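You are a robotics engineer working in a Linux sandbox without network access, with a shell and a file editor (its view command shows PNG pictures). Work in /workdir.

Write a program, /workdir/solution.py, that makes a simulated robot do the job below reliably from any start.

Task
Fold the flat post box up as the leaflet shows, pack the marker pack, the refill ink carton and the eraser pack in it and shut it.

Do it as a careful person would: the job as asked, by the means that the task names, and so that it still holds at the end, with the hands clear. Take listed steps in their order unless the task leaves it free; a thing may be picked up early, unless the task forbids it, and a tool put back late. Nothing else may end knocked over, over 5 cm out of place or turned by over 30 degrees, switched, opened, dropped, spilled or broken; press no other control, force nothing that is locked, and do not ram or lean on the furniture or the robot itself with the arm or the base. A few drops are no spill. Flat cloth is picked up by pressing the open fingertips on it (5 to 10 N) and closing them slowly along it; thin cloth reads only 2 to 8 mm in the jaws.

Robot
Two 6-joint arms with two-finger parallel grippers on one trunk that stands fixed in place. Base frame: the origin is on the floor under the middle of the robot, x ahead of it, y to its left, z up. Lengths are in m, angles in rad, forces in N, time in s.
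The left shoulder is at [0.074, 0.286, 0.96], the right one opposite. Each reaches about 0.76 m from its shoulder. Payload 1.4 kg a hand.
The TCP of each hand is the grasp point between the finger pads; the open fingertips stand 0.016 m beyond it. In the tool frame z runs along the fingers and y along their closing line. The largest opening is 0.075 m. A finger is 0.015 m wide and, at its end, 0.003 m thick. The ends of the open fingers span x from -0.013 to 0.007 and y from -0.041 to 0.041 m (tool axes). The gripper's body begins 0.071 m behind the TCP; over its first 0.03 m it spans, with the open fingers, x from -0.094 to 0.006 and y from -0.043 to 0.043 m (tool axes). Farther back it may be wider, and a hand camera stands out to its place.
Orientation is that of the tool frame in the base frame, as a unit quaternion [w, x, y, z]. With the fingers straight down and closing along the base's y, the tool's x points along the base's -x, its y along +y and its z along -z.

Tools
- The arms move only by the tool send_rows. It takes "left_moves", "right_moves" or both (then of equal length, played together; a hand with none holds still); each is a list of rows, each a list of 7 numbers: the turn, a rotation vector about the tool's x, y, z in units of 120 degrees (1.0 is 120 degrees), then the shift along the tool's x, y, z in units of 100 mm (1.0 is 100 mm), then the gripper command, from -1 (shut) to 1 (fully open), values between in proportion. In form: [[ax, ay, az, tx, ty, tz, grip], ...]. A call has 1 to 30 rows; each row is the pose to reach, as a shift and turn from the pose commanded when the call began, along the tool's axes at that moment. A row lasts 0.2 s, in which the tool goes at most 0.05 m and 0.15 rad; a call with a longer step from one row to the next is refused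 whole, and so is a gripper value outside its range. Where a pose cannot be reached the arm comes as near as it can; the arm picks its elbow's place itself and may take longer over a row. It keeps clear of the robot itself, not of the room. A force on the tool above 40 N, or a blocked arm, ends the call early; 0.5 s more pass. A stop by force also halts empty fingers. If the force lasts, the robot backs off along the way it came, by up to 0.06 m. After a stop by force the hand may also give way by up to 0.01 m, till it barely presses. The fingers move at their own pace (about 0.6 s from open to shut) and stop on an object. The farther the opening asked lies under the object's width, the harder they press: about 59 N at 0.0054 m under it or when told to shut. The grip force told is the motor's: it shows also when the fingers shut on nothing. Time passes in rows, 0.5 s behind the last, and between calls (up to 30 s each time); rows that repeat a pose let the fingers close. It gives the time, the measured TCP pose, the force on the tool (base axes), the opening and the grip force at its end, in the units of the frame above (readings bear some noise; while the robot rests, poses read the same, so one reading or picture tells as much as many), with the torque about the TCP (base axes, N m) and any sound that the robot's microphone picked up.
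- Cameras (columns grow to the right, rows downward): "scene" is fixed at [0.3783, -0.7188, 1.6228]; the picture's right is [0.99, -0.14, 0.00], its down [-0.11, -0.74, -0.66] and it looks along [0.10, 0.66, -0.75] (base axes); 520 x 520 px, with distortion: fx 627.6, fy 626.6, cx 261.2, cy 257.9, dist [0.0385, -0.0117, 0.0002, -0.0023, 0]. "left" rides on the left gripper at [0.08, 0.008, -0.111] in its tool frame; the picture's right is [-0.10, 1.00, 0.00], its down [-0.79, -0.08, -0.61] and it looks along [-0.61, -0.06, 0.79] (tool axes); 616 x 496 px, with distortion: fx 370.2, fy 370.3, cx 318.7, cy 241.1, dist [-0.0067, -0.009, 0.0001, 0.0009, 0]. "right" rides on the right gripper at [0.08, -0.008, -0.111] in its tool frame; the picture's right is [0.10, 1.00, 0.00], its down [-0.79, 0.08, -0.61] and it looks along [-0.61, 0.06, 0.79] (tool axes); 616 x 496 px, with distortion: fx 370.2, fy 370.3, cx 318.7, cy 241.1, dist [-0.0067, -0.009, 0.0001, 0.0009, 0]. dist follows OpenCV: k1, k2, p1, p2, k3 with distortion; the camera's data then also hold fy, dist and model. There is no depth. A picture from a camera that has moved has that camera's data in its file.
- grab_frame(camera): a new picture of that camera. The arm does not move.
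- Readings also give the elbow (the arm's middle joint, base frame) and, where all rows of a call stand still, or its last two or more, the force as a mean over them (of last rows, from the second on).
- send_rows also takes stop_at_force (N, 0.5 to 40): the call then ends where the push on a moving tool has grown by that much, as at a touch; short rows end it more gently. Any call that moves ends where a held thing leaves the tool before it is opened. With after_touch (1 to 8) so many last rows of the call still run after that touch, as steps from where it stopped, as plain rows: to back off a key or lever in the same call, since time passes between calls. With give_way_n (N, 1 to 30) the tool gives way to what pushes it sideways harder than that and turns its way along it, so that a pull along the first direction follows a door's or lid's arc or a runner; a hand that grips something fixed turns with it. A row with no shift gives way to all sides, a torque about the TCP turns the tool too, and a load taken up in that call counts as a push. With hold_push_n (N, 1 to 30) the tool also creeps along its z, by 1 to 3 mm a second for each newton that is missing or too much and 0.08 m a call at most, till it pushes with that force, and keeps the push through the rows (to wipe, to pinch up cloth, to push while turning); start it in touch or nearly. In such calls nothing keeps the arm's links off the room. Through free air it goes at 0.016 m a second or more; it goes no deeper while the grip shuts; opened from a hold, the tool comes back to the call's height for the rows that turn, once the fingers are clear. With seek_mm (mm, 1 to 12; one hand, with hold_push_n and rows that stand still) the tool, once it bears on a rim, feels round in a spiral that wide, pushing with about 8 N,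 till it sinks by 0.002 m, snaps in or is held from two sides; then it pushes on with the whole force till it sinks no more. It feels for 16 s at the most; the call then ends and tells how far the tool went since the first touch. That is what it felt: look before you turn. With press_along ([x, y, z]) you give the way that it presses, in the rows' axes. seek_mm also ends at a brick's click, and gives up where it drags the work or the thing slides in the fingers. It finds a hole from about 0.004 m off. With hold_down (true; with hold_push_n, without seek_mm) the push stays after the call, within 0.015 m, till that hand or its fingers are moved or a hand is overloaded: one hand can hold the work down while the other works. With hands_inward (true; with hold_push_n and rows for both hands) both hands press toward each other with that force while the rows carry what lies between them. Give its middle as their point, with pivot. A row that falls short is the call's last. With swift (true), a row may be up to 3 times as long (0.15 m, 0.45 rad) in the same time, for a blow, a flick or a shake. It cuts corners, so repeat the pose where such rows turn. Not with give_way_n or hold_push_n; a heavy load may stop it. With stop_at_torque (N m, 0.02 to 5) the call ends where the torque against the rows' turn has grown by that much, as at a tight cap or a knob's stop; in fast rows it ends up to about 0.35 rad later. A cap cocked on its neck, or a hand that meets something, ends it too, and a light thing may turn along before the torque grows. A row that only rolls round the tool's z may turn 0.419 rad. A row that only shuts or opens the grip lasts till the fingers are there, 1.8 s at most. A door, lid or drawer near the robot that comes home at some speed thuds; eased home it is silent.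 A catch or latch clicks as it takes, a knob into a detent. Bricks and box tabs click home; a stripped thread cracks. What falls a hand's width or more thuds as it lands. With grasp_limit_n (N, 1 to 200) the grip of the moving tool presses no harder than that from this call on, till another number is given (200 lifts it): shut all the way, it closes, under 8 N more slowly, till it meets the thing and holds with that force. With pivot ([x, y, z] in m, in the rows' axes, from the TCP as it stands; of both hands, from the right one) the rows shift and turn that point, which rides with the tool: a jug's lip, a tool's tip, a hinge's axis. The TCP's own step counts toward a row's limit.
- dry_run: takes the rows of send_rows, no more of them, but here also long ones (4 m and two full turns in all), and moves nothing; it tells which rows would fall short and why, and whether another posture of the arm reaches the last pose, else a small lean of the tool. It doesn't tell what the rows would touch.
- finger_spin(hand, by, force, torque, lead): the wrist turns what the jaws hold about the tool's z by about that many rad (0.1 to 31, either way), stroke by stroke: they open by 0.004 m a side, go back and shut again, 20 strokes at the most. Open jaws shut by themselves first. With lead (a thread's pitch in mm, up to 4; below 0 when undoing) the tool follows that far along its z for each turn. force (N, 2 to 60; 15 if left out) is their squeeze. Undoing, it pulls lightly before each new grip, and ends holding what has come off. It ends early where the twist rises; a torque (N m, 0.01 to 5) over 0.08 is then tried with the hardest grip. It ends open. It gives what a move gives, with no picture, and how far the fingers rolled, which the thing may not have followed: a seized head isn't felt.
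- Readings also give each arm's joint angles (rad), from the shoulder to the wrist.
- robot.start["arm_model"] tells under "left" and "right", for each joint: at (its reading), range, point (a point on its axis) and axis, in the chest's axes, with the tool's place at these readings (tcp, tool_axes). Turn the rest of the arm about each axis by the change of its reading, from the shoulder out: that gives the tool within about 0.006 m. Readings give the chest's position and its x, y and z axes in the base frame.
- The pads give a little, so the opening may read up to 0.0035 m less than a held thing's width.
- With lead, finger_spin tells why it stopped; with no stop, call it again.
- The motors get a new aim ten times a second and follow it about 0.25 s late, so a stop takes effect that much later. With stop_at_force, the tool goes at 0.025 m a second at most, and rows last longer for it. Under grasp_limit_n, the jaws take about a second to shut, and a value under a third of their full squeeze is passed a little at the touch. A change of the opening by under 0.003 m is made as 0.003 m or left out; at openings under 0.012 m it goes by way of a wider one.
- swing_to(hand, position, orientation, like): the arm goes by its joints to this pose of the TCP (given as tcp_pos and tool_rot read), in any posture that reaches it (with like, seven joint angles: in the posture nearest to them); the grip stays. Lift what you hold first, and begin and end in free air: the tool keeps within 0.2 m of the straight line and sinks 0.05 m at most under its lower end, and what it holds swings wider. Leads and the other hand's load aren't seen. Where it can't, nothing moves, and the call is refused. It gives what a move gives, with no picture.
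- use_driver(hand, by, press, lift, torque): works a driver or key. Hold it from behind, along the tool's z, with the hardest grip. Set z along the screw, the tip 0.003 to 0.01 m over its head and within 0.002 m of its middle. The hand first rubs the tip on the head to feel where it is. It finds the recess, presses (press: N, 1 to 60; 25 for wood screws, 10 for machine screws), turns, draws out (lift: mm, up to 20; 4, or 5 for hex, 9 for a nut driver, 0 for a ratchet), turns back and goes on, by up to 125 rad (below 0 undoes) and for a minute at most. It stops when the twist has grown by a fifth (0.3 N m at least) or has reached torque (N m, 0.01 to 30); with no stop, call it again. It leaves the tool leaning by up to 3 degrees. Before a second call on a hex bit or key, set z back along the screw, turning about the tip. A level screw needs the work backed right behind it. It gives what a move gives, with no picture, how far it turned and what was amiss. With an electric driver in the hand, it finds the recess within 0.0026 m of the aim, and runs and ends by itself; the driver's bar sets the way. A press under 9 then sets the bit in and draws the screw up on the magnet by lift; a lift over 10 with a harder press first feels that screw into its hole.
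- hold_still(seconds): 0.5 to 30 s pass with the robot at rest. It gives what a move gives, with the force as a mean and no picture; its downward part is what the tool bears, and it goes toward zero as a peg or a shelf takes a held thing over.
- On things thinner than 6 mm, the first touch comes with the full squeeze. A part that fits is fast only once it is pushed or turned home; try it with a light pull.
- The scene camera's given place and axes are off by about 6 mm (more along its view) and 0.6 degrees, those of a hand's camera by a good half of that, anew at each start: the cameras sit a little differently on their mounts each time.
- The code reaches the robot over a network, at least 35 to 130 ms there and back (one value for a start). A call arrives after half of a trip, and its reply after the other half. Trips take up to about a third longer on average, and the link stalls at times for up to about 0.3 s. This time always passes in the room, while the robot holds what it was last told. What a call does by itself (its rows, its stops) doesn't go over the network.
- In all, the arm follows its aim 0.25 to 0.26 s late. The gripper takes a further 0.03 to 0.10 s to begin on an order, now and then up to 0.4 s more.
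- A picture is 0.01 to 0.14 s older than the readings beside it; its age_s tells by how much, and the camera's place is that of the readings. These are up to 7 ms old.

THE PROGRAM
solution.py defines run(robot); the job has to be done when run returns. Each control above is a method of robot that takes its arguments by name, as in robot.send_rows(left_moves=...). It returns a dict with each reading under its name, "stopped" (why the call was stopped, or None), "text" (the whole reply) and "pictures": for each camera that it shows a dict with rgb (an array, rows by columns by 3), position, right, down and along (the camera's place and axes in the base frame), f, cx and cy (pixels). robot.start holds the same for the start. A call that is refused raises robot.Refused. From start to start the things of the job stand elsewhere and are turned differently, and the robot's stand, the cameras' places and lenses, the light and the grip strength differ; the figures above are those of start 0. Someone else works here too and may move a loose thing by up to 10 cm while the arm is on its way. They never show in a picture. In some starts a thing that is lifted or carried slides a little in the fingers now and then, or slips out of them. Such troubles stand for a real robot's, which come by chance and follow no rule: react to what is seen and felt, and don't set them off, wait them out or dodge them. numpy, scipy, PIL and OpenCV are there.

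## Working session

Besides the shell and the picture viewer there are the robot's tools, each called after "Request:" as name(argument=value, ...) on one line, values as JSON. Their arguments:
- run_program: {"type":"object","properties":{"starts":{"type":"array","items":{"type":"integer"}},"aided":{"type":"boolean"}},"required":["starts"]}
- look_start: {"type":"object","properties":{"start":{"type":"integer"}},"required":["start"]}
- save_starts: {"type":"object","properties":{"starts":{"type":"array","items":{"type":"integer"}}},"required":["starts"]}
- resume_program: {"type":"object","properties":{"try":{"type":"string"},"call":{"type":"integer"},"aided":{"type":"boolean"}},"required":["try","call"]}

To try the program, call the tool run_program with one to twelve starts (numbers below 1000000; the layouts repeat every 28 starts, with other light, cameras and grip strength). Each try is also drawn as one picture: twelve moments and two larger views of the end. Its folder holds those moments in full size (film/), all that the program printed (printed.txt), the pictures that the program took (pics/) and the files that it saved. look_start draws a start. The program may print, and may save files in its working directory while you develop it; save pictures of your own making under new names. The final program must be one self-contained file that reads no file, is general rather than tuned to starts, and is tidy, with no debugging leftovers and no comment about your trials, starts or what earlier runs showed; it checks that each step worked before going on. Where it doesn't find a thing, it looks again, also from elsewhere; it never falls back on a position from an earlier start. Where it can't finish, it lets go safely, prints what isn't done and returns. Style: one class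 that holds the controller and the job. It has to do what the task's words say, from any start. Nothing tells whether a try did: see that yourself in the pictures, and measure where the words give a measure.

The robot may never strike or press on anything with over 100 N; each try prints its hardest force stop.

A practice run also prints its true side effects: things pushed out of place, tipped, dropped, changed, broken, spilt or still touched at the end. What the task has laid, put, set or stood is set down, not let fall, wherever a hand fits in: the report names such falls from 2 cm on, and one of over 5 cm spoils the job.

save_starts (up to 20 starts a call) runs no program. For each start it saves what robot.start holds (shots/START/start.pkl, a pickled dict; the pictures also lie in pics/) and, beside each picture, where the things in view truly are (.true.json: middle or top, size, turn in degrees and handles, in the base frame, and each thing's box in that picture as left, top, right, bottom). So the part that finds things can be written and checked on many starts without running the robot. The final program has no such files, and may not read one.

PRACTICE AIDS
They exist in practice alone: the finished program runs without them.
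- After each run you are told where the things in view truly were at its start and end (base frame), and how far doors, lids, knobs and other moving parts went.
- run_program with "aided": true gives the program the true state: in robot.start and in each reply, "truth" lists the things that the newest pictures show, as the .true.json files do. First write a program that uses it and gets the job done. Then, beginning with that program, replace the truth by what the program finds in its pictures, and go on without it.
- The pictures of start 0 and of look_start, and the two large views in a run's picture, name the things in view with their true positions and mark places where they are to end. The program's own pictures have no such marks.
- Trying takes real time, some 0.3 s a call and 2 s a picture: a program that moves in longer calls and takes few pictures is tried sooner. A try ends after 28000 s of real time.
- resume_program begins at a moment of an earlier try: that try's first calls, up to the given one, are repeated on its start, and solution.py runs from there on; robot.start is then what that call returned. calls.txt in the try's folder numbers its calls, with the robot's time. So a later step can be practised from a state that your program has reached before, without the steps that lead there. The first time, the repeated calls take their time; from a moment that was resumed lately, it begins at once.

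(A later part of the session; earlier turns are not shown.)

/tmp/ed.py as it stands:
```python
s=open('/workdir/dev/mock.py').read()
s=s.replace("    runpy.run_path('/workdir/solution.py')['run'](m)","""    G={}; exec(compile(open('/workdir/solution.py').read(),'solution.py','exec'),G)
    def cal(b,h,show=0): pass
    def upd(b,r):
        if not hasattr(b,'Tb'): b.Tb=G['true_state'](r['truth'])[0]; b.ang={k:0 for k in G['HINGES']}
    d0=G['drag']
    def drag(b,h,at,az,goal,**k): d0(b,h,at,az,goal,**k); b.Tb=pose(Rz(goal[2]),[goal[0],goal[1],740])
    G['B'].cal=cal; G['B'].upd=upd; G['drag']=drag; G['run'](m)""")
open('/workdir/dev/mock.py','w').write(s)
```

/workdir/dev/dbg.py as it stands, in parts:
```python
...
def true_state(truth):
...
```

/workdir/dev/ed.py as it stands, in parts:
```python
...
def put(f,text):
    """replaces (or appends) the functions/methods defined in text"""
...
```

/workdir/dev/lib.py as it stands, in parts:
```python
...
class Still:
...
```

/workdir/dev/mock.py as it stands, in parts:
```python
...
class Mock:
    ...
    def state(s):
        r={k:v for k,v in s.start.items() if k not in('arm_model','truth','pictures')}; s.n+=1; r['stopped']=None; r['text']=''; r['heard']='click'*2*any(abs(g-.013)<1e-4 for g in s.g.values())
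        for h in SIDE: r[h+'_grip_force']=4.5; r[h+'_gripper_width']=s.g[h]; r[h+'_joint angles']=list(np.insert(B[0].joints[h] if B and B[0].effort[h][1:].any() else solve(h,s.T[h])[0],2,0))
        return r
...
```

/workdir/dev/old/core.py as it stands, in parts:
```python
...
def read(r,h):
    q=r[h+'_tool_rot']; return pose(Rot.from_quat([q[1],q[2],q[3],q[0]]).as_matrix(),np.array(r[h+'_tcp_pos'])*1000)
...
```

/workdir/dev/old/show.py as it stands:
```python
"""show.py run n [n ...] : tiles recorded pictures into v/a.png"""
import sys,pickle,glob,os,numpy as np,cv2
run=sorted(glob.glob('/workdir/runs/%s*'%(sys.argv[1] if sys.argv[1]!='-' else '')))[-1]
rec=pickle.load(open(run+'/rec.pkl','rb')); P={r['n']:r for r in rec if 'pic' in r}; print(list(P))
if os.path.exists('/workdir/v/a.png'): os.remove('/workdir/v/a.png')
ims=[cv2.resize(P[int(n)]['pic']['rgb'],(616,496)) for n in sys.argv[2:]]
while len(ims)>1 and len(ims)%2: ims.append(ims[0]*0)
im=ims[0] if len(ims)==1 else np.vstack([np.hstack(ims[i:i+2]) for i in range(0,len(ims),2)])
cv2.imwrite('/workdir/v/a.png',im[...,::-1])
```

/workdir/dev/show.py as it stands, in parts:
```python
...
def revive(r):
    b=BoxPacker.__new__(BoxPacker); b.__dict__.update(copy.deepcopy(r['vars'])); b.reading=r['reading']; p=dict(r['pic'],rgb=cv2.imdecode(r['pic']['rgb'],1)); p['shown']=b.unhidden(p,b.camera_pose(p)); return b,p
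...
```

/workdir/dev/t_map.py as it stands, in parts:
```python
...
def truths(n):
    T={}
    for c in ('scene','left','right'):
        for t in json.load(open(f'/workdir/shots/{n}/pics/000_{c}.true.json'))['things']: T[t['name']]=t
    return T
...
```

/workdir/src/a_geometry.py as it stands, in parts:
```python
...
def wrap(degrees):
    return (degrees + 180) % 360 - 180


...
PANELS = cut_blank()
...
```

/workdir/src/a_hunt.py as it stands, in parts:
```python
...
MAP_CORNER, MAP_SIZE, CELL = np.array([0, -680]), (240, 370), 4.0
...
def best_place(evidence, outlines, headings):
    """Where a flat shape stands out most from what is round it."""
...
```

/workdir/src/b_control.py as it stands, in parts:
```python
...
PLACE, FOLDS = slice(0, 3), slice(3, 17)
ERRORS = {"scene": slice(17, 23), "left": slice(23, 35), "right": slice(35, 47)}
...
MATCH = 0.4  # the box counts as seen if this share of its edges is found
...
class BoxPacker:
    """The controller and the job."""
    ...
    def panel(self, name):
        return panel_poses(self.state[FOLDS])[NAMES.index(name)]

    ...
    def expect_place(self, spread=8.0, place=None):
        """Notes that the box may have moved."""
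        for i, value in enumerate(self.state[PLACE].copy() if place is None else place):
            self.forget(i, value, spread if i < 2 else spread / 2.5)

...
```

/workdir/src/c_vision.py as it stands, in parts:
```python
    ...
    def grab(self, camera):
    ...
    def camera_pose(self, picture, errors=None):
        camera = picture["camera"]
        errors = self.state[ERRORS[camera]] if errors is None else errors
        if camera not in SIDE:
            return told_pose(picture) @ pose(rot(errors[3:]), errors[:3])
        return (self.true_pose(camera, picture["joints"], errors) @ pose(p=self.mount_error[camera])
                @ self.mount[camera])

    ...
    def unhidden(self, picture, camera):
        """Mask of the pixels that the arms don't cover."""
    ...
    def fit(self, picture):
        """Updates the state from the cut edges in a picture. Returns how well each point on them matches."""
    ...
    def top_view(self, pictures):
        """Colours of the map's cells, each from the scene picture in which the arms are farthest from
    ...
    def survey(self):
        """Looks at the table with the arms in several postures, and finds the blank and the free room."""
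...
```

```bash
cd /workdir && cat src/d_fold.py src/e_pack.py; cat dev/mk.sh dev/x.py dev/show.py; ls dev
```

```text
    # ------------------------------------------------------------ folding

    def flat_ways(self, name):
        """Ways to raise a side, the front or the back. An edge that lies on the table is prised up first."""
        ways, last = [], LAST.get(name, name)
        for along in {"front": (-20, 20), "back": (-40, 0, 40)}.get(name, (-30, 0, 30)):
            hinge, axis, out, length = hinge_line(name, along)
            flat = apply(self.panel(last), hinge + out * length)[2] < (11 if name in LAST else 18)
            depths = {"front": (50, 70, 90), "back": (45, 65)}.get(name, (125, 150))
            holds = press_holds([hinge + axis * a - out * depth for a in (-20, 0, 20) for depth in depths], 22)
            holds = holds * (not self.packed) + SIDE_GRIPS * (name in LAST)
            for heading, pitch in product(bearing(axis) + [0, 180], (8, 24, 40)):
                R, strokes = stance(heading, pitch), prising(name, along, stance(heading)) if flat else {}
                if name not in LAST:
                    strokes.update(list(bending(name, along, R, 50 if flat else self.angle(name)).items())[int(flat):])
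                elif not flat:
                    strokes = (lifting if name == "back" else erecting)(along, R, *self.chain(last))
                elif pitch != 24:
                    continue
                ways += [way_of(name, hand, strokes, abs(pitch - 20) / 100 + abs(along) / 200, holds) for hand in SIDE]
        return ways

    def ear_ways(self, name):
        which, end, _ = name.split()
        holds = press_holds(list(product((85, 150, 205) if end == "front" else (-85, -145), (-60, 0, 60))), 10)
        return [way_of(name, hand, swinging(which, end, stance(heading, pitch)), pitch / 50, FRONT_GRIPS if self.clicks >= 2 else holds)
                for hand in SIDE for heading in (0, 180) for pitch in (0, 15)]

    def fold_ear(self, way):
        self.fold(way, [PANELS[way.name][0], way.name], (90, 87), (90, 35), (90, -30))

    def shut_ways(self):
        ways = []
        for hand, along in product(SIDE, (-40, 0, 40)):
            tucks = [way_of("flap", OTHER[hand], tucking(along + aside, stance(heading, pitch)), pitch / 5 + abs(aside) / 2)
                     for aside, heading, pitch in product((-15, 0, 15), (90, -90), (0, 15, 30))]
            ways += [way_of("lid", hand, shutting(along, stance(heading, pitch), self.angle("back"), self.angle("lid")),
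                            pitch / 100 + abs(along) / 40, RIM_PRESSES, tucks) for heading, pitch in product((90, -90), (0, 25))]
        return ways

    def roll_ways(self, name):
        now, ways = (self.angle("front"), self.angle("top") + self.angle("inner")), []
        for hand, side in product(SIDE, (-1, 1)):
            presses = [way_of("top", OTHER[hand], pressing(-60 * side, rot(V, -inward) @ rot(U, lean * side) @ stance(heading)),
                              abs(inward - 8) / 3 + lean / 8)
                       for heading, inward, lean in product(range(0, 360, 45), (0, 12, 25), (0, 20, 40)) if not (lean and heading % 90)]
            ways += [way_of(name, hand, rolling(22 * side, stance(heading, pitch), tilt, *now), pitch / 200 + (22 - tilt) / 25,
                            ROLL_GRIPS, presses) for heading, pitch, tilt in product((90, -90), (0, 20, 40), (22, 0))]
        return ways

    def roll(self, way):
        """One hand doubles the front wall over the ears and keeps it so; the other presses its tabs home."""
        hand, squeeze = way.hand, way.strokes["squeeze"]
        self.clicks = 0
        over = self.bend(hand, way.strokes["bend"], 45)
        self.extra[hand] *= 0
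        self.tell("over", hand, cam=hand)
        over = over and self.bend(hand, way.strokes["roll"], 25, VERTICAL) and self.fingertips(hand)[2] < 48
        self.extra[hand] *= 0
        self.tell("roll", hand, cam=hand)
        for lower in (0, 5, 8):
            if over and self.opening(hand) > 12 and self.fingertips(hand)[0] > -70:
                self.work(hand, [(pose(p=-lower * UP) @ T, effort) for T, effort in squeeze], 8)
                self.tell("squeeze", hand, cam=hand)
        if (np.abs(self.fingertips(hand)[::2] - (-58, 16)) < (18, 15)).all() and 5.5 < self.opening(hand) < 14:
            self.let_go()
            for shift in (-3, -8, 2, -12, 6):
                if self.clicks < 2 and 5 < self.opening(hand) < 14:
                    self.press_tabs(way, shift)
        self.retreat(hand, 75)
        self.settle(hand)
        if self.clicks >= 2:
            self.expect_folds(1, front=89.5, top=84, inner=95)
            self.expect_place()
            self.look(hand)
        else:
            outcomes = (52, 40, 55), (52, 10, 15), (89, 80, 98)
            self.refind(*(dict(zip(("front", "top", "inner"), angles)) for angles in outcomes))

    def shut(self):
        """One hand brings the lid over; the other holds the box, then tucks the flap in."""
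        for _ in range(5):
            with suppress(RuntimeError):
                self.fold_lid(6)
            way = self.prepare(self.shut_ways())
            self.log(self.n, "== shut")
            tuck = self.bring_lid_over(way.hand, way.strokes) and self.catch_flap(way)
            self.move({way.hand: way.strokes["leave"]}, 9)
            if tuck and self.tuck_flap(way, tuck) and self.is_shut():
                return
            self.guesses = [lid_guess(*angles) for angles in SPRUNG[0 if tuck else 1:]]
            self.refind(*self.guesses)
        raise RuntimeError("the lid does not stay shut")

    def chain(self, name):
        """The angles of the hinges that carry a panel."""
        return self.state[FOLDS][CARRIED[NAMES.index(name)]]

    def wing_ways(self, name):
        holds = BASE_PRESSES * (not self.packed) + FRONT_GRIPS
        return [way_of(name, hand, pulling(name, 5, stance(flip, pitch), *self.chain(name)), pitch / 100, holds)
                for hand, flip, pitch in product(SIDE, (0, 180), (5, 22, 38))]

    def fold_wing(self, way):
        self.fold(way, ["back", "lid", way.name], (8, 12, 88), (8, 12, 25))

    def repeat(self, names, ways_for, act, done):
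        """Works on these things till each is done. Each further try prefers another way and is judged
        more leniently, and after three tries the box is moved."""
        tried, last = {name: [] for name in names}, None
        while todo := [name for name in names if not done(name, 2 * max(len(tried[name]) - 1, 0))]:
            if max(len(tried[name]) for name in todo) >= 9:
                raise RuntimeError("failed with the " + " and the ".join(todo))
            options = [[way._replace(cost=way.cost + tried[name].count(i) / 2) for i, way in enumerate(ways_for(name))]
                       for name in todo]
            if last in todo and len(tried[last]) % 3 == 0:
                self.hands_off()
                self.relocate(options[todo.index(last)], (), away=True)
            way = self.prepare(sum(options, []), options if len(todo) > 1 else ())
            last = way.name
            tried[last] += [i for ways in options for i, option in enumerate(ways) if option is way]
            self.log(self.n, "==", way.name)
            act(way)
        self.guesses = ()

    def beyond(self, least, hinge=None):
        return lambda name, slack: self.angle(hinge or name) > least - slack

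    def fold_walls(self):
        self.repeat([which + " side" for which in SIDE], self.flat_ways, self.fold_side, self.beyond(80))
        self.repeat([name for name in NAMES if "ear" in name], self.ear_ways, self.fold_ear, self.beyond(76))
        self.repeat(["front"], self.flat_ways, self.fold_end, self.beyond(35))
        self.repeat(["inner"], self.roll_ways, self.roll, lambda *_: self.clicks >= 2)

    def fold_lid(self, slack=0):
        """A lid that has been pressed down once is laid back, so that it resists the tucking again."""
        self.repeat(["back"], self.flat_ways, self.fold_end,
                    lambda _, more: self.angle("flap") > 42 - slack - more and self.angle("lid") < 46 + more)
        self.repeat(WINGS, self.wing_ways, self.fold_wing, self.beyond(84 - slack))

    def bring_lid_over(self, hand, strokes):
        self.work(hand, strokes["enter"] + strokes["raise"], 8)
        self.bend(hand, strokes["bend"], 30)
        self.reading = self.robot.hold_still(seconds=6)
        self.tell("half", hand, self.helper)
        self.extra[hand] *= 0
        return self.work(hand, strokes["slide"], 6)

    def tuck_flap(self, way, tuck):
        """Returns whether the fingers end up on a lid that is down."""
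        hand, strokes, T = tuck.hand, tuck.strokes, way.strokes["fence"][-1][0]
        self.helper, self.hold = way.hand, Hold(tuple(apply(T, TIP * UP)), T[:3, :3], 18, OPEN, OPEN)
        self.move({way.hand: way.strokes["fence"]}, 9)
        self.tell("fence", way.hand, hand)
        # If the flap's edge lands on the front wall, the finger lets it rise and turns it farther in.
        turn, down = strokes["bend"][1:3], strokes["bend"][3:]
        for path in [strokes["bend"]] + [[(pose(p=(more, 0, 2 + more)) @ T, effort) for T, effort in turn] + down for more in (4, 8)]:
            home = self.bend(hand, path, 25, VERTICAL, 5) and self.fingertips(hand)[2] < 64
            self.tell("tuck", hand)
            self.extra[hand] *= 0
            if home:
                break
        if home:
            self.work(hand, strokes["hop"], 8)
            self.tell("hop", hand)
            self.work(hand, strokes["press"], 5)
            self.insist(hand, 2, 20, VERTICAL)
            self.tell("home", hand)
            home = bool(38 < self.fingertips(hand)[2] < 55)
        self.reading = self.robot.hold_still(seconds=20 if home else 0.5)
        self.work(hand, strokes["release"][0 if home else -1:])
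        self.settle(hand)
        return home

    def fold(self, way, hinges, *outcomes):
        """Does a step and looks which outcome it had, if any; the first one is the wanted one."""
        through = self.perform(way.hand, way.strokes)
        self.inspect(way.hand, hinges[-1], *(dict(zip(hinges, angles)) for angles in (*outcomes, ())[::1 if through else -1]))
        if not through:
            self.hands_off()

    def fold_side(self, way):
        ears = [name for name in HINGES if PANELS[name][0] == way.name]
        self.fold(way, [*ears, way.name], (-33, -33, 88), (0, 0, 40))

    def fold_end(self, way):
        hinges = [hinge for hinge in HINGES if carries(hinge, LAST[way.name])]
        if "prise" in way.strokes:
            way.strokes["release"] = [shifted(way.strokes["prise"][-1], height * UP) for height in (0, 50)]
            self.fold(way, hinges, (10, 10, 5), (35, 25, 5))
        else:
            self.fold(way, hinges, (45, 15, 8) if way.name == "front" else (*np.maximum(self.chain("lid") / 2, 9), 50), self.chain(hinges[-1]) + 10)

    def press_tabs(self, way, shift):
        """The inner half of the wall can sink into its slots whenever the jaws that hold it ease off."""
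        hand, presser = way.hand, OTHER[way.hand]
        # The jaws have the wall in their middle, and so tell where it is.
        self.expect_place(4, self.state[PLACE] + self.box[:3, 0] * (self.fingertips(hand)[0] + 58))
        self.expect_folds(4, front=89, top=72, inner=108, **{f"{which} {part}": 89 for which in SIDE for part in ("side", "front ear")})
        strokes = self.sequel(way, self.box)[0].strokes
        if not self.approach(presser, strokes, 35, blind=True):
            return
        frame = self.box @ pose(p=shift * U)
        self.move({presser: strokes["land"]}, 6, frame)
        self.tell("land", presser, cam=hand)
        for waypoint in strokes["press"]:
            if self.clicks < 2 and self.fingertips(presser)[2] > 36 and self.move({presser: [waypoint]}, 6, frame):
                self.set_jaws(hand, 13)
                self.tell("seat", presser, hand, cam=hand)
                if self.clicks < 2:
                    self.set_jaws(hand, 0)
        self.move({presser: [shifted((self.tool(presser), self.effort[presser]), height * UP) for height in (3, 55)]})
        self.settle(presser)

    def catch_flap(self, way):
        """The hand that held the box takes the lid over by its flap. Returns the way in which it does."""
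        self.tell("slid", way.hand, self.helper)
        self.let_go()
        u, _, z = self.fingertips(way.hand)
        lid = 91 - np.degrees(np.arctan2(z - 53, 65 - u))
        self.expect_place(3)
        self.expect_folds(3, back=88, lid=lid - 15, flap=(self.angle("flap"), 6))  # so that the hand comes from well above
        tuck = self.sequel(way, self.box)[0]
        if not self.approach(tuck.hand, tuck.strokes, guesses=({"lid": (lid, 3)}, {"lid": (lid - 8, 8)})):
            return None
        self.log("formula", round(lid))
        back, lid, flap = self.chain("flap")
        shift = flap_spot(back, min(lid, sum(AJAR[:2]) - back), flap) - flap_spot(*AJAR)
        self.move({tuck.hand: tuck.strokes["touch"]}, 6, self.box @ pose(p=shift))
        self.tell("touch", tuck.hand)
        self.move({tuck.hand: tuck.strokes["catch"]}, 4)
        self.tell("catch", tuck.hand)
        return tuck

    def check_ears(self):
        """A back ear that has been nudged outward would jam the back wall."""
        ears = [which + " back ear" for which in SIDE]
        self.refind(*({ear: (angle, 8) for ear, angle in zip(ears, angles)} for angles in product((88, 60), repeat=2)))
        with suppress(RuntimeError):
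            self.repeat(ears, self.ear_ways, self.fold_ear, self.beyond(82))

    def is_shut(self):
        """From behind, a box whose lid has sprung up looks much like a shut one, but it shows its goods."""
        self.hands_off()
        hand = "left" if self.box[1, 3] > 0 else "right"
        self.peer(hand, self.box[:3, 3])
        picture = self.grab(hand)
        if any(self.spot(name, picture) for name in GOODS):
            return False
        self.refind(*(lid_guess(*angles) for angles in (*DOWN, *SPRUNG[:2])))
        return self.chain("lid").sum() > 173


    # ------------------------------------------------------------ packing

    def best_pick(self, name, hand, pitch):
        """The strokes that pick one of the goods up with the least lean, and the room that they have."""
        frame, now, rated = self.lying(self.goods[name]), self.box @ self.tool(hand), []
        for heading, lean in product((0, 180), (0, -8, 8, -16, 16)):
            strokes = picking(name, stance(heading, pitch, lean))
            poses = frame @ [strokes[key][0][0] for key in ("grip", "lift", "view")]
            room = 300 * solve(hand, poses, np.radians(self.state[ERRORS[hand]][:6]))[1].min() - 10
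            rated.append((min(room, 20) - abs(lean) / 2 + 3 * poses[0, :3, 0] @ now[:3, 0], room, strokes))
        return max(rated, key=itemgetter(0))[1:]

    def fetch(self, name):
        """Finds one of the goods and gets it within reach. Returns the room to pick it up, by hand and pitch."""
        for tries in range(4):
            self.seek(name)
            rooms = {(hand, pitch): self.best_pick(name, hand, pitch)[0] for hand, pitch in product(SIDE, (8, 22, 38))}
            point = self.lying(self.goods[name])[:3, 3]
            hand = "left" if point[1] > 0 else "right"
            out = from_base(hand, point)
            if max(rooms.values()) > 0 and (tries > 1 or np.hypot(*out) < (545 if name in self.missed else 615)):
                return rooms
            path, frame = drawing(name, np.hypot(*out)), pose(rot(UP, bearing(out)), point)
            self.log(self.n, "DRAW", hand, np.hypot(*out), max(rooms.values()))
            if 500 < np.hypot(*out) < 715 and self.travel(hand, path[0], frame):
                self.move({hand: path[1:]}, 8, frame)
                self.settle(hand)
        raise RuntimeError(f"the {name} lies out of reach")

    def pack_ways(self, name):
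        rooms = self.fetch(name)
        return [way_of(name, hand, placing(name, stance(heading, pitch)), pitch / 50)
                for (hand, pitch), heading in product(rooms, (90, -90)) if rooms[hand, pitch] >= min(12, max(rooms.values()))]

    def pick(self, name, hand, pitch):
        """Follows one of the goods till it lies right under the hand, and lifts it."""
        for _ in range(4):
            place = self.goods[name]
            room, strokes = self.best_pick(name, hand, pitch)
            if not (room > -8 and self.travel(hand, strokes["view"][0], self.lying(place)) and self.spot(name, self.grab(hand))):
                return False
            if np.hypot(*(self.goods[name] - place)[:2]) < 7:
                break
        strokes, frame = self.best_pick(name, hand, pitch)[1], self.lying(self.goods[name])
        reached = self.move({hand: strokes["reach"]}, 8, frame)
        self.limit_grip(hand, GRIP_FORCE)
        self.tell("reach %s" % apply(inv(frame) @ self.box, self.fingertips(hand)), cam=hand)
        self.load = apply(inv(strokes["grip"][0][0]), CORNERS * np.add(GOODS[name], 10) - 5 * UP)[np.array(FACES)]
        return reached and self.move({hand: strokes["grip"] + strokes["lift"]}, 12, frame) and self.holds(name, hand)

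    def holds(self, name, hand):
        return GOODS[name][2] - 6 < self.opening(hand) < GOODS[name][1] + 4

    def inside(self, name):
        """Whether one of the goods lies in the box and leaves room for the wings and the flap."""
        corners = apply(inv(self.box) @ self.lying(self.goods[name]), CORNERS * GOODS[name])
        return (np.abs(corners[:, :2] - (5, 0)) < (62, 87)).all()

    def pack(self, way):
        name, hand, strokes = way[:3]
        held = self.pick(name, hand, np.degrees(np.arccos(-strokes["lower"][0][0][2, 2])))
        if held:
            for height in (40, 60, 50):
                if self.approach(hand, strokes, height):
                    break
                self.look("scene")
            held = self.holds(name, hand) and self.move({hand: strokes["lower"]}, 7) and self.holds(name, hand)
            self.tell("lower", hand, cam=hand)
            self.move({hand: strokes["release"]}, 9)
        else:
            self.retreat(hand)
            self.missed.add(name)
        self.load = ()
        self.settle(hand)
        self.limit_grip(hand)
        if held:
            self.refind()
            self.packed = {good for good in self.packed | {name} if not self.spot(good, self.picture) or self.inside(good)}

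    def pack_goods(self):
        for name in [*GOODS] * 3:
            if name not in self.packed:
                self.hands_off()
                self.repeat([name], self.pack_ways, self.pack, lambda good, _: good in self.packed)

    # ------------------------------------------------------------ the job

    def stand_clear(self):
        for hand in SIDE:
            if hand != self.helper and self.fingertips(hand)[2] < 55:
                self.retreat(hand)
        self.hands_off()
        for hand in [*SIDE] * 2:
            self.park(hand)

    def run(self):
        steps = {"finding the flat box": self.survey, "folding the walls": self.fold_walls,
                 "folding the lid's flap and wings": self.fold_lid, "checking the back ears": self.check_ears,
                 "packing the goods": self.pack_goods, "shutting the box": self.shut}
        try:
            for what in list(steps):
                steps[what]()
                del steps[what]
            print("The box is folded, packed and shut.")
        except (RuntimeError, self.robot.Refused) as trouble:
            print(f"Stopped: {trouble}. Not done: {', '.join(steps)}.")
        finally:
            self.stand_clear()


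def run(robot):
    BoxPacker(robot).run()
cd /workdir; cat src/*.py dev/dbg.py dev/$1 dev/tail.py > solution.py
def run(robot):
    b=begin(robot)
    if b.n: Dev.survey=lambda s:0
    b.run()
"""show.py run n [n ...] : tiles recorded pictures (n+ : with overlay before the fit) into v/a.png"""
exec(open('/workdir/dev/lib.py').read())
def recs(run):
    run=sorted(glob.glob('/workdir/runs/%s*'%(run if run!='-' else '')))[-1]; return {r['n']:r for r in loadall(run+'/rec.pkl')}
def revive(r):
    b=BoxPacker.__new__(BoxPacker); b.__dict__.update(copy.deepcopy(r['vars'])); b.reading=r['reading']; p=dict(r['pic'],rgb=cv2.imdecode(r['pic']['rgb'],1)); p['shown']=b.unhidden(p,b.camera_pose(p)); return b,p
if __name__=='__main__' and sys.argv[0].endswith('show.py'):
    P=recs(sys.argv[1]); ims=[]
    if len(sys.argv)<3: print(*['%d%s'%(n,r['pic']['camera'][0]) for n,r in P.items()])
    for a in sys.argv[2:]:
        b,p=revive(P[int(a.rstrip('+f'))])
        if a[-1]=='f': b.fit(p)
        ims.append(overlay(b,p) if a[-1] in '+f' else p['rgb'])
    if ims: tile(ims,2 if len(ims)<5 else 3,(616,496) if len(ims)<3 else (462,372))
crop.py
dbg.py
ed.py
feas.py
gaps.py
lg.py
lg.sh
lib.py
mk.sh
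mock.py
mockall.sh
old
ortho.npy
ortho.py
prises.py
show.py
spots.py
t2.py
t3.py
t4.py
t5.py
t_ajar.py
t_goods.py
t_map.py
tail.py
tips.py
tq.py
track.py
x.py
y.py
y2.py
y_front.py
y_roll.py
z.py
```

```bash
cd /workdir && cat dev/dbg.py dev/tail.py dev/lib.py dev/ed.py dev/t_ajar.py dev/lg.py dev/t_map.py; ls runs | tail -30; nproc; free -g
```

```text
import pickle, copy, glob, time
np.set_printoptions(precision=1, suppress=True, linewidth=200)
TN={'inner wall':'inner','wall top':'top','front wall':'front','back wall':'back','left lid wing':'left wing','right lid wing':'right wing','lid flap':'flap'}
SH=lambda n:''.join(w[0] for w in n.split()) if ' ' in n else n
def true_state(truth):
    T={TN.get(t['name'][14:],t['name'][14:]):t for t in truth if t['name'].startswith('flat post box')}; ang={k:t['now'] for k,t in T.items() if k in HINGES}
    if '' not in T: return None,ang
    b=T['']; PP=panel_poses([ang.get(h,0) for h in HINGES]); A=[[0,0,1.4]]; Q=[np.array(b['centre'])*1000]
    for k in ang:
        if 'ear' not in k and 'wing' not in k and all(h in ang for h in HINGES if carries(h,k)): A.append(apply(PP[NAMES.index(k)],PANELS[k][1])); Q.append(np.array(T[k]['pivot'])*1000)
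    A,Q=np.array(A),np.array(Q); a,q=A-A.mean(0),Q-Q.mean(0); y=np.radians(b['yaw']+90)
    yaw=np.degrees(np.arctan2((a[:,0]*q[:,1]-a[:,1]*q[:,0]).sum()+3000*np.sin(y),(a[:,:2]*q[:,:2]).sum()+3000*np.cos(y))); p=Q.mean(0)-rot(UP,yaw)@A.mean(0); ang['tilt']=b['tilt']
    return np.array([p[0],p[1],yaw]),ang
class Tap:
    """counts calls, keeps the truth"""
    def __init__(s,robot,b): s.r=robot; s.b=b; s.start=robot.start; s.Refused=getattr(robot,'Refused',KeyError)
    def __getattr__(s,k):
        def f(**a):
            r=getattr(s.r,k)(**a); s.b.n+=1; s.b.took(r)
            ex=[l[:110] for l in r.get('text','').split('\n') if l and (not l.startswith(('left','right','chest','time:')) or 'reach' in l) and 'stops so far' not in l]
            if r.get('stopped') and not ex: ex=[str(r['stopped'])[:100]]
            if k_ok(k) and ex: s.b.log('  ##',s.b.n,ex)
            return r
        k_ok=lambda k:k!='grab_frame'
        return f
class Dev(BoxPacker):
    wordy=False; picture=None; load=(); guesses=(); clicks=0; told={}; cheat=False; quiet=False
    def __init__(s,robot):
        s.n=0; s.tp=None; s.ta={}; s.truth=None; s.f=open('log.txt','w'); s.rec=open('rec.pkl','wb'); s.sf=open('state.pkl','wb'); st=robot.start
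        if st['time']>0.5:
            s.robot=Tap(robot,s); s.reading=st
            for f in sorted(glob.glob('/workdir/runs/*/state.pkl'))[::-1]:
                S=[x for x in loadall(f) if 'q' in x and abs(x['time']-st['time'])<8 and max(np.abs(s.read_joints(h)-x['q'][h]).max() for h in SIDE)<.006]
                if S: x=min(S[::-1],key=lambda x:round(abs(x['time']-st['time']),1)); s.__dict__.update(x['vars']); s.n=len([l for l in open(f[:-9]+'calls.txt') if float(l.split()[1])<=st['time']+.01]) if 'pictures' in st else s.n; s.log('resumed',f[14:-10],s.n); s.upgrade(); break
            else: raise Exception('NO STATE')
        else: BoxPacker.__init__(s,Tap(robot,s))
        s.took(st)
    def upgrade(s):
        if 'extra' not in s.__dict__: s.extra={h:np.zeros(6) for h in SIDE}
        if s.hold is None: s.helper=None
        elif isinstance(s.hold[0],str): s.helper,s.hold=s.hold[0],Hold((*s.hold[1],CARD),s.hold[2],20,0)
    def vars(s): return {k:v for k,v in s.__dict__.items() if k not in('robot','reading','f','rec','sf','truth','picture')}
    def mark(s): pickle.dump(dict(time=s.reading['time'],q={h:s.read_joints(h) for h in SIDE},vars=s.vars()),s.sf); s.sf.flush()
    def log(s,*a): print(*a,file=s.f,flush=True)
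    def took(s,r):
        if r.get('truth'):
            s.truth=r['truth']; p,a=true_state(r['truth']); s.ta.update(a); s.fresh=a
            if p is not None: s.tp=p
    def play(s,*a):
        r=BoxPacker.play(s,*a); s.mark(); return r
    def grab(s,camera):
        p=BoxPacker.grab(s,camera); q=dict(p); del q['shown']; q['rgb']=cv2.imencode('.png',p['rgb'])[1]
        pickle.dump(dict(n=s.n,pic=q,truth=s.truth,vars=s.vars(),reading={k:v for k,v in s.reading.items() if k not in('pictures','arm_model','truth')}),s.rec); s.rec.flush(); return p
    def spot(s,k,p):
        ok=BoxPacker.spot(s,k,p); t=[t for t in s.truth or [] if t['name']==k]; o=[]
        if t:
            P=np.r_[np.array(t[0]['centre'][:2])*1000,t[0]['yaw']]; q=apply(inv(on_table(*s.tp)),np.array(t[0]['centre'])*1000)
            if ok: e=s.goods[k]-P; e[2]=wrap(2*e[2])/2; o=[e.round()]
            if np.abs(q).max()<120: o+=['in',q.round(),round(wrap(2*(P[2]-s.tp[2]-90))/2),t[0].get('tilt')]
        s.log(s.n,'spot',k[:6],p['camera'][0],*([] if ok else ['FAILED']),*o); return ok
    def refind(s,*g): s.log(s.n,'REFIND'); BoxPacker.refind(s,*g)
    def look(s,camera,*g,**k):
        sd0=np.sqrt(np.diag(s.doubt))[FOLDS]+[9*bool(g and h in g[0]) for h in HINGES]; s.match=0; ok=BoxPacker.look(s,camera,*g,**k); p=s.picture; sd=np.sqrt(np.diag(s.doubt))[FOLDS]; fr=getattr(s,'fresh',{})
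        e=s.state[PLACE]-s.tp if s.truth and s.tp is not None else s.state[PLACE].copy(); e[2]=wrap(e[2])
        txt=' '.join('%s=%.0f%s%s'%(SH(h),s.angle(h),'?' if d>4 else '','(%.0f)'%fr[h] if h in fr else '') for h,d0,d in zip(HINGES,sd0,sd) if d0>4 or abs(s.angle(h)-fr.get(h,s.angle(h)))>5)
        if not s.quiet or not ok or txt or np.abs(e).max()>5 or s.match<.6: s.log(s.n,'look',p['camera'][0],'%.2f'%s.match,'' if ok else 'FAILED',e.round(),txt)
        if s.cheat:
            for h in HINGES:
                if h in fr and abs(s.angle(h)-fr[h])>4: s.expect(h,fr[h],1)
            if np.abs(e).max()>4: s.expect_place(1,s.tp)
        s.mark(); return ok
    def tell(s,tag='',*hands,cam='scene'):
        if not isinstance(tag,str) and not s.wordy: return
        if tag in('swing','enter','pull','stand','raise','turn','release') or tag=='grip' and s.opening(hands[0])>.8: return
        if cam: s.grab(cam)
        if not s.truth: s.tp=s.state[PLACE].copy()
        o=[]
        for h in hands: o+=[h[0],apply(inv(on_table(*s.tp))@s.box@s.tool(h),[0,0,TIP]),'F',(np.array(s.reading[h+'_force'])@s.box[:3,:3]).round().astype(int),'w%.0f/%.0fN'%(s.opening(h),s.reading[h+'_grip_force'])]
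        s.log(s.n,tag,*o,s.tp.round(),' '.join('%s=%.0f'%(SH(k),v) for k,v in s.ta.items() if abs(v-s.told.get(k,0))>1.5)); s.told=dict(s.ta)
def loadall(f):
    out=[]; f=open(f,'rb')
    while 1:
        try: out.append(pickle.load(f))
        except Exception: return out
def begin(robot):
    b=Dev(robot); b.quiet=True
    global print
    print=lambda *a,**k: builtins.print(*a,**k) if k else b.log(*a)
    return b
def stage(b,names,ways,do):
    names=list(names)
    while names:
        W=[ways(n) for n in names]; name,hand,st=b.prepare(sum(W,[]),W); b.log(b.n,'==',name); do(name,hand,st); names.remove(name)
def steps(b,h,tag,path,cam='scene',each=False):
    for p in ([[w] for w in path] if each else [path]): b.move({h:p}); b.tell(tag,h,cam=cam)
import builtins, traceback
Hold.__module__='builtins'; builtins.Hold=Hold

_run=run
def run(robot):
    try: _run(robot)
    except Exception as e:
        with open('log.txt','a') as f: print('CRASH',repr(e)[:300],[(t.name,t.lineno) for t in traceback.extract_tb(e.__traceback__)][-5:],file=f)
"""offline helpers: loads src/*.py and dbg.py"""
import glob,pickle,sys,os,json,time
for _f in sorted(glob.glob('/workdir/src/*.py')): pass
exec(''.join(open(f).read() for f in sorted(glob.glob('/workdir/src/*.py'))))
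exec(open('/workdir/dev/dbg.py').read())
class Still:
    def __init__(s,n): s.start=pickle.load(open(f'/workdir/shots/{n%28}/start.pkl','rb'))
def overlay(b,p,scale=1):
    im=p['rgb'].copy(); C=b.camera_pose(p); m=b.unhidden(p,C); im[m==0]//=2; im=cv2.resize(im,None,fx=scale,fy=scale,interpolation=cv2.INTER_CUBIC)
    for x in project(p,C,visible_cuts(b.box@panel_poses(b.state[FOLDS]),C[:3,3])[0]):
        x=((x+.5)*scale-1).round().astype(int)
        if 0<=x[0]<im.shape[1]-1 and 0<=x[1]<im.shape[0]-1: im[x[1]:x[1]+2,x[0]:x[0]+2]=(255,0,255)
    return im
def tile(ims,n=2,size=(616,496)):
    ims=[cv2.resize(i,size,interpolation=cv2.INTER_AREA) for i in ims]; n=min(n,len(ims))
    while len(ims)%n: ims.append(ims[0]*0)
    cv2.imwrite('/workdir/v/a.png',np.vstack([np.hstack(ims[i:i+n]) for i in range(0,len(ims),n)])[...,::-1])
if os.path.exists('/workdir/v/a.png'): os.remove('/workdir/v/a.png')
def state(run,n=9999):
    x=[x for x in loadall(sorted(glob.glob('/workdir/runs/%s*/state.pkl'%run))[-1]) if x['vars']['n']<=n][-1]
    b=BoxPacker.__new__(BoxPacker); b.__dict__.update(x['vars']); b.log=print; return b
def sub(f,*pairs):
    f='/workdir/'+f; s=open(f).read()
    for a,b in zip(pairs[::2],pairs[1::2]):
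        assert a in s,(f,a); s=s.replace(a,b)
    open(f,'w').write(s)
def put(f,text):
    """replaces (or appends) the functions/methods defined in text"""
    import re
    f='/workdir/'+f; s=open(f).read(); text=text.strip('\n')+'\n'; ind=re.match(' *',text).group()
    for part in re.split(r'(?m)^(?=%sdef )'%ind,text)[1:]:
        name=re.match(r' *def (\w+)',part).group(1); part=part.rstrip('\n')+'\n'; gap='\n' if ind else '\n\n'
        m=re.search(r'(?m)^%sdef %s\(.*\n(?:\n*%s .*\n)*'%(ind,name,ind),s)
        s=s[:m.start()]+part+s[m.end():] if m else s.rstrip('\n')+'\n'+gap+part+gap
    open(f,'w').write(s)
def drop(f,*names):
    import re
    f='/workdir/'+f; s=open(f).read()
    for name in names:
        m=re.search(r'(?m)^( *)def %s\(.*\n(?:\n*\1 .*\n)*\n*'%name,s); s=s[:m.start()]+s[m.end():]
    open(f,'w').write(s)
"""replays the refinds after failed shuts"""
exec(open('/workdir/dev/show.py').read().split("if __name__")[0])
import re
F='/tmp/ajar.pkl'
if not os.path.exists(F):
    C=[]
    for run in ('099_start17','099_start18','099_start19'):
        L=open(glob.glob('/workdir/runs/%s/log.txt'%run)[0]).read(); L=L[L.index('== shut'):]; P=recs(run)
        for m in re.finditer(r'REFIND\n(?:  ##.*\n|NO WAY.*\n)*(\d+) look s.*\n(?:  ##.*\n|NO WAY.*\n)*(\d+) look [lr]',L): C.append((run,P[int(m[1])],P[int(m[2])]))
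    pickle.dump(C,open(F,'wb')); del P
C=pickle.load(open(F,'rb')); exec(open(sys.argv[1]).read()); bad=0
for k,(run,r1,r2) in enumerate(C):
    if len(sys.argv)>2 and k%2!=int(sys.argv[2]): continue
    b,p1=revive(r1); _,p2=revive(r2); b.log=lambda *a:None; Q=[p1,p2]; b.grab=lambda c:Q.pop(0)
    tp,ta=true_state(r1['truth']); tp2,ta2=true_state(r2['truth']); ta.update(ta2); tp=tp2 if tp is None else tp
    if tp is None or ta.get('back',0)>85: continue
    t=time.time(); G=GUESS(True); e0=b.state[PLACE]-tp
    sp=[b.spot(g,p2) for g in GOODS]
    if sp[0]:
        x,y,h=b.goods['marker pack']; h=b.state[2]+wrap(2*(h+90-b.state[2]))/2; pl=np.r_[(on_table(x,y,h)@(-27,0,0,1))[:2],h]; em=(pl-tp).round()
        if np.hypot(*(pl-b.state[PLACE])[:2])>20: b.expect_place(8,pl)
    else: em=''
    seen=[b.picture] if b.look('scene',*G) else []; m1=b.match; s1=b.chain('flap').round(); b.expect_place(); m=b.look(p2['camera'],*G,earlier=seen)
    T=np.array([ta.get(h,np.nan) for h in('back','lid','flap')]).round(); e=b.state[PLACE]-tp
    wrong=np.nanmax(np.r_[np.abs(np.cumsum(b.chain('flap'))-np.cumsum(T))/[8,8,20],np.abs(e[:2])/15])>1; bad+=wrong
    print(run[-2:],r1['n'],e0.round(),np.int8(sp),em,'%.2f'%m1,s1,'%.2f'%m,b.chain('flap').round(),'true',T,e.round(),'%.0fs'%(time.time()-t),'WRONG'*int(wrong),flush=True)
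print('bad',bad)
"""lg.py RUN [from [to]] : condensed log"""
import sys,glob,re
for f in sorted(glob.glob('/workdir/runs/%s/log.txt'%sys.argv[1].replace(':','_start'))):
    a,z=[*map(int,sys.argv[2:]),9999][:2] if sys.argv[2:] else (0,9999); n=0; out='\n### '+f.split('/')[-2]; said=set()
    for l in open(f):
        l=re.sub(r'\[ ','[',re.sub(r' +',' ',l.strip())); l=re.sub(r'\. ?\]',']',l); l=l.replace('. ',' ').replace('-0 ','0 ')
        m=re.match(r'(?:## )?(\d+) ',l); n=int(m[1]) if m else n
        if not a<=n<=z: continue
        if ' look ' in l:
            head,_,rest=l.partition(']'); bad=[]
            for x in rest.split():
                k=re.match(r'(\w+)=(-?\d+)\??(?:\((-?\d+)\))?',x)
                if k[3] and abs(int(k[2])-int(k[3]))>5 and (k[1],int(k[3])//4) not in said: bad.append(x); said.add((k[1],int(k[3])//4))
            e=max(abs(float(v)) for v in head.split('[')[1].split())
            if bad or 'FAIL' in l or e>14: out+=' <'+head.replace(' look','')+'] '+' '.join(bad)+'>'
        elif l.startswith('way'): out+='\n'+(re.sub(r' (l|r)(eft|ight) \[.*',r' \1',l[4:]) if a==0 else re.sub(r' (l|r)(eft|ight) \[',r' \1[',l[4:]).replace('0.','.'))
        elif a==0 and (l.startswith('carry') or ' reach ' in l and '#' not in l or ' spot ' in l and ' in ' not in l or re.match(r'\d+ (slid|touch|catch|fence|hop|land) ',l)): out+=' c'*(l[0]=='c')
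        elif '==' in l: out+=' @%d'%n
        elif l.startswith('##'): out+=' #'+re.sub(r'hand out of reach, approached as far as the arm can: row \d+ \(row \d+: the |stopped in row \d+ |; the comm.*|; sh.*|\[\'|\'\]','',l[2:])
        elif ' F [' in l:
            l=re.sub(r' F \[[^\]]*\]','',l); l=re.sub(r'(\d)\.\d',r'\1',l); l=re.sub(r' \[\d{3} [^\]]*\]','',l)
            if re.match(r'\d+ (grip|enter|swing|release|pull|stand|raise|turn) ',l): l=re.sub(r' [lr] \[.*?\]','',l) if 'grip' in l else re.sub(r' [lr] \[.*N','',l)
            if a==0 and re.match(r'\d+ (push|rock|bend|press) ',l): l=re.sub(r' [lr] \[.*?\] w\d+/',' ',l)
            out+=' |'+l.split(' ',1)[1]
        else: out+=('\n' if l[0] in 'cSCT' else ' ')+l
    print(out)
exec(open('/workdir/dev/lib.py').read())
def truths(n):
    T={}
    for c in ('scene','left','right'):
        for t in json.load(open(f'/workdir/shots/{n}/pics/000_{c}.true.json'))['things']: T[t['name']]=t
    return T
def mapview(b,view):
    im=view.astype('u1').copy(); g=b.ground
    im[(g[...,1]>0)&(g[...,1]<7)]=(0,255,0); im[(g[...,2]>0)&(g[...,2]<7)]=(255,0,255); im[np.abs(g[...,0])<3]=(0,255,255)
    return im[::-1,::-1].copy()
if __name__=='__main__' and sys.argv[0].endswith('t_map.py'):
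  ims=[]
  for n in range(28):
    b=BoxPacker(Still(n)); p=dict(b.reading['pictures']['scene'],camera='scene'); P=[(p,b.unhidden(p,b.camera_pose(p)))]; t=time.time()
    b.find_blank(*b.top_view(P)); ok=b.fit(p); b.map_table(*b.top_view(P)); e=b.state[PLACE]-true_state(truths(n).values())[0]; e[2]=wrap(e[2])
    print(n,'%.2f'%b.match,e.round().astype(int),end='; ')
    v,s=b.top_view(P); im=mapview(b,v*(0.3+0.7*s[...,None])); cv2.putText(im,str(n),(5,20),0,.7,(255,255,0),2); ims.append(im)
  print(time.time()-t); tile(ims,5,(278,180))
096_start10
096_start24
096_start6
096_start9
097_start10
097_start11
097_start12
097_start24
098_start12
098_start13
098_start14
098_start15
098_start16
098_start24
099_start14
099_start16
099_start17
099_start18
099_start19
099_start20
100_start18
101_start18
102_start18
103_start18
104_start19
104_start22
104_start23
104_start25
104_start26
104_start27
2
               total        used        free      shared  buff/cache   available
Mem:               3           0           3           0           0           3
Swap:              0           0           0
```

```bash
cd /workdir && python3 dev/lg.py 104:22 | head -60; python3 dev/show.py 104_start22 3 6 7 8 9 12
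```

```text
### 104_start22 <7 s 0.00 FAILED [131 214 -34] > <8 l 0.00 FAILED [131 214 -34] > <9 r 0.00 FAILED [131 214 -34] > <16 s 0.63 [22 18 178] > <17 l 0.51 [10 4 -180] > <18 r 0.59 [1 2 -180] > c <23 l 0.52 [6 -1 180] > <27 l 0.51 [9 2 180] >
right side l <31 r 0.57 [8 2 180] > <36 l 0.51 [7 -1 180] > @37 |push 4N |rock 4N ls=6 |prise l [7 57 69] w44/0N ls=42 |bend 0N |dwell l [-11 37 19] w35/0N <62 l 0.45 [6 1 -180] ls=-0(41) rs=44(0) rfe=-33?(0)> <63 s 0.66 [7 1 180] >
right side l <66 l 0.52 [8 -1 180] > @67 |bend 4N lfe=-28 ls=147 lbe=-28 |dwell l [9 37 19] w34/4N lfe=-34 lbe=-34 <96 l 0.45 [8 -1 -180] ls=-0(87) lfe=0(-14) lbe=-0(-14) rbe=-33?(0)> <97 s 0.57 [9 0 180] > c <102 l 0.55 [8 1 179] > <106 l 0.54 [3 5 179] >
left side r <108 l 0.43 [5 4 179] > <112 r 0.63 [3 5 180] > @113 |push 7N lfe=-14 ls=87 lbe=-14 |rock 5N rs=6 |prise r [-0 -69 51] w44/2N rs=91 |bend 3N rfe=-33 rs=148 rbe=-33 |dwell r [9 -36 16] w35/3N rfe=-73 rs=159 rbe=-73 <143 r 0.52 [7 3 -180] rfe=-13(-37) rbe=-25(-37)> <144 s 0.58 [6 2 -180] >
right back ear l <149 r 0.54 [5 6 180] > <154 l 0.42 [5 2 180] > @155 <161 l 0.45 [9 2 179] lfe=-37(92)> <162 s 0.57 [9 3 180] > c <166 r 0.46 [7 7 -180] > <171 r 0.00 FAILED [1 -22 175] rfe=-13(-36)> 171 REFIND <173 s 0.00 FAILED [1 -23 175] > <175 r 0.00 FAILED [1 -22 175] > <178 l 0.00 FAILED [1 -22 175] >
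Stopped: lost sight of the box Not done: folding the walls, folding the lid's flap and wings, checking the back ears, packing the goods, shutting the box.
```

View /workdir/v/a.png

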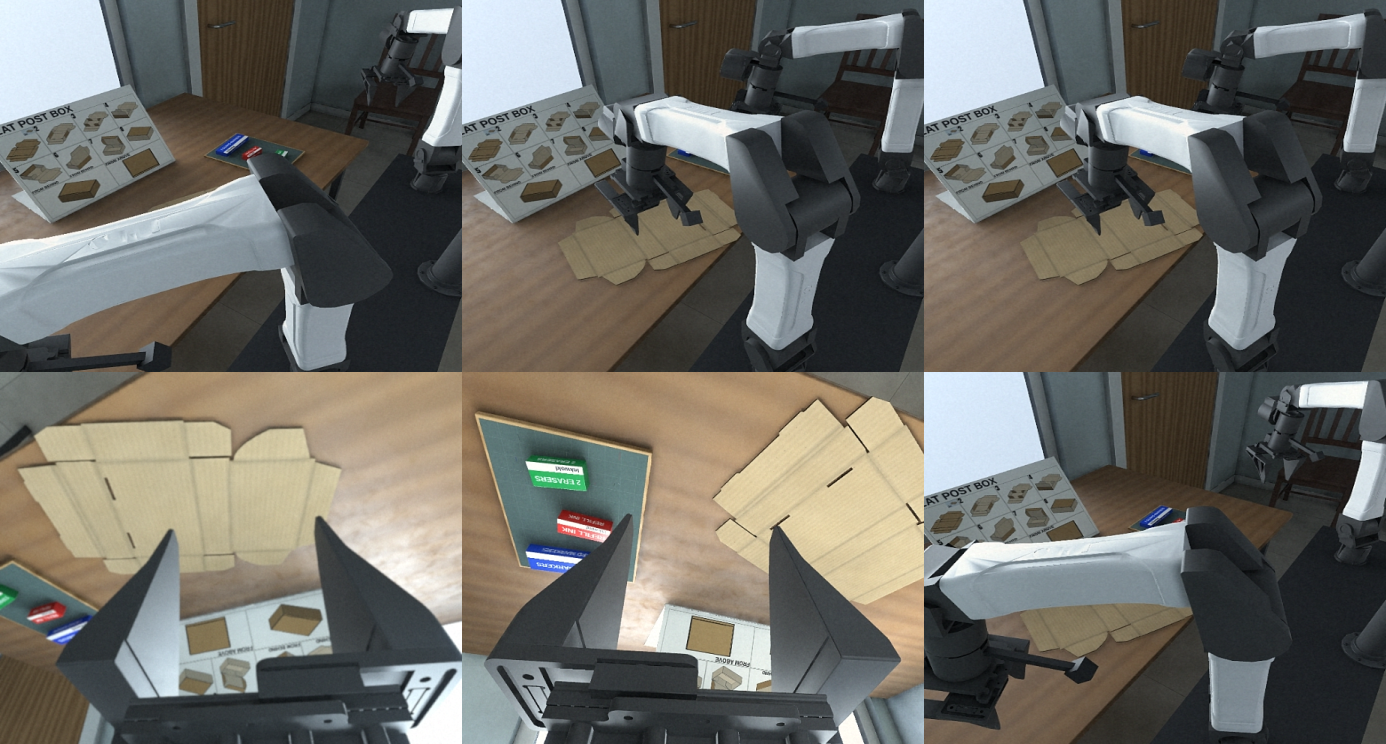

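```bash
cd /workdir && cp -r src bak/src14b 2>/dev/null; cat > /tmp/e.py <<'E'
exec(open('/workdir/dev/ed.py').read())
put('src/c_vision.py','''
    def card_seen(self, picture):
        """Where the map shows card (1) or something else (-1). Card is warm in colour like the table, but less red."""
        view, seen = self.top_view([picture])
        r, g, b = cv2.split(view)
        warm, green = seen & (r > 1.08 * b + 4), (g - r) / (g + r + 10)
        if warm.sum() < 500:
            return np.zeros(MAP_SIZE)
        return 2 * warm * np.clip((green - np.percentile(green[warm], 30)) / 0.06, 0, 1) - seen

    def find_blank(self, pictures):
        """Fits the blank either way round to its patch of colour. Returns how well its edges then show
        in the three last pictures."""
        evidence, outlines = sum(map(self.card_seen, pictures)), [panel[3] for panel in PANELS.values()]
        place, before, fits = best_place(evidence, outlines, range(-180, 180, 4)), (self.state, self.doubt), []
        for place in (place, best_place(evidence, outlines, place[2] + np.arange(160, 201, 4))):
            for order in (1, -1):
                self.state, self.doubt = map(np.copy, before)
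                self.expect_place(14, place)
                matches = [self.fit(picture) for picture in pictures[-3:][::order]]
                fits.append((sum((match - MATCH).sum() for match in matches), matches, self.state, self.doubt))
        self.match = [round(fit[0]) for fit in fits]
        _, matches, *best = max(fits, key=itemgetter(0))
        good = np.concatenate(matches).mean() > 0.66 and sum(map(np.any, matches)) > 1
        self.state, self.doubt = best if good else before
        self.match += [round(m.mean(), 2) for m in matches]
        return good
''')
E
python3 /tmp/e.py; cat > dev/t_survey.py <<'E'
"""survey on recorded pictures (a) or on the start pictures (b)"""
exec(open('/workdir/dev/show.py').read().split("if __name__")[0])
F='/tmp/survey.pkl'
if not os.path.exists(F):
    C=[]
    for d in sorted(glob.glob('/workdir/runs/*/rec.pkl')):
        if 'resumed' in open(d[:-7]+'log.txt').read(400): continue
        f=open(d,'rb'); R=[pickle.load(f) for _ in range(5)]; C.append((d.split('/')[-2],R))
    pickle.dump(C,open(F,'wb'))
if sys.argv[1]=='a':
  for run,R in pickle.load(open(F,'rb')):
    b=revive(R[0])[0]; P=[]
    for r in (R[0],R[1],R[3],R[4]):
        c,p=revive(r); c.state=b.state.copy(); p['shown']=c.unhidden(p,c.camera_pose(p)); P.append(p); b.mount_error=c.mount_error
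    tp=[x for x in (true_state(r['truth'])[0] for r in R) if x is not None][0]; t=time.time()
    ok=b.find_blank(P); e=b.state[PLACE]-tp; e[2]=wrap(e[2]); print(run,ok,b.match,e.round(),'%.0fs'%(time.time()-t),flush=True)
else:
  exec(open('/workdir/dev/t_map.py').read().split('def mapview')[0].split('\n',1)[1])
  for n in range(28):
    S=Still(n); b=BoxPacker(S); S.grab_frame=lambda camera:S.start
    P=[b.grab(c) for c in ERRORS]; ok=b.find_blank(P); e=b.state[PLACE]-true_state(truths(n).values())[0]; e[2]=wrap(e[2]); print(n,ok,b.match,e.round(),flush=True)
E
export OMP_NUM_THREADS=1; (python3 dev/t_survey.py a > /tmp/a.txt 2>&1 &) ; sleep 20; python3 dev/t_survey.py b; cat /tmp/a.txt
```

```text
Traceback (most recent call last):
  File "/workdir/dev/t_survey.py", line 8, in <module>
    f=open(d,'rb'); R=[pickle.load(f) for _ in range(5)]; C.append((d.split('/')[-2],R))
                       ~~~~~~~~~~~^^^
EOFError: Ran out of inputTraceback (most recent call last):
  File "/workdir/dev/t_survey.py", line 8, in <module>
    f=open(d,'rb'); R=[pickle.load(f) for _ in range(5)]; C.append((d.split('/')[-2],R))
                       ~~~~~~~~~~~^^^
EOFError: Ran out of input
```

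```bash
cd /workdir && ls -la runs/*/rec.pkl | awk '{print $5,$9}' | tail -30; df -h /workdir | tail -1; sed -i "s/if 'resumed' in open(d\[:-7\]+'log.txt').read(400): continue/if 'resumed' in open(d[:-7]+'log.txt').read(400) or os.path.getsize(d)<5e6: continue/" dev/t_survey.py; export OMP_NUM_THREADS=1; (python3 dev/t_survey.py a > /tmp/a.txt 2>&1 &) ; sleep 20; python3 dev/t_survey.py b; cat /tmp/a.txt
```

```text
0 runs/050_start0/rec.pkl
40560414 runs/056_start0/rec.pkl
30115581 runs/058_start0/rec.pkl
37923202 runs/059_start0/rec.pkl
35423973 runs/060_start0/rec.pkl
35625881 runs/061_start0/rec.pkl
5040743 runs/066_start0/rec.pkl
0 runs/067_start0/rec.pkl
0 runs/069_start0/rec.pkl
38963454 runs/072_start1/rec.pkl
0 runs/074_start5/rec.pkl
40096213 runs/078_start4/rec.pkl
40617016 runs/081_start1/rec.pkl
18279827 runs/098_start14/rec.pkl
412717158 runs/099_start14/rec.pkl
329542030 runs/099_start16/rec.pkl
471824075 runs/099_start17/rec.pkl
481613809 runs/099_start18/rec.pkl
396182773 runs/099_start19/rec.pkl
333355182 runs/099_start20/rec.pkl
0 runs/100_start18/rec.pkl
36036406 runs/101_start18/rec.pkl
66799509 runs/102_start18/rec.pkl
118110036 runs/103_start18/rec.pkl
434546698 runs/104_start19/rec.pkl
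124719931 runs/104_start22/rec.pkl
374065796 runs/104_start23/rec.pkl
332833907 runs/104_start25/rec.pkl
394063956 runs/104_start26/rec.pkl
350787843 runs/104_start27/rec.pkl
/dev/vda        252G   21G   61G  25% /
Traceback (most recent call last):
  File "/workdir/dev/t_survey.py", line 8, in <module>
    f=open(d,'rb'); R=[pickle.load(f) for _ in range(5)]; C.append((d.split('/')[-2],R))
                       ~~~~~~~~~~~^^^
EOFError: Ran out of inputTraceback (most recent call last):
  File "/workdir/dev/t_survey.py", line 8, in <module>
    f=open(d,'rb'); R=[pickle.load(f) for _ in range(5)]; C.append((d.split('/')[-2],R))
                       ~~~~~~~~~~~^^^
EOFError: Ran out of input
```

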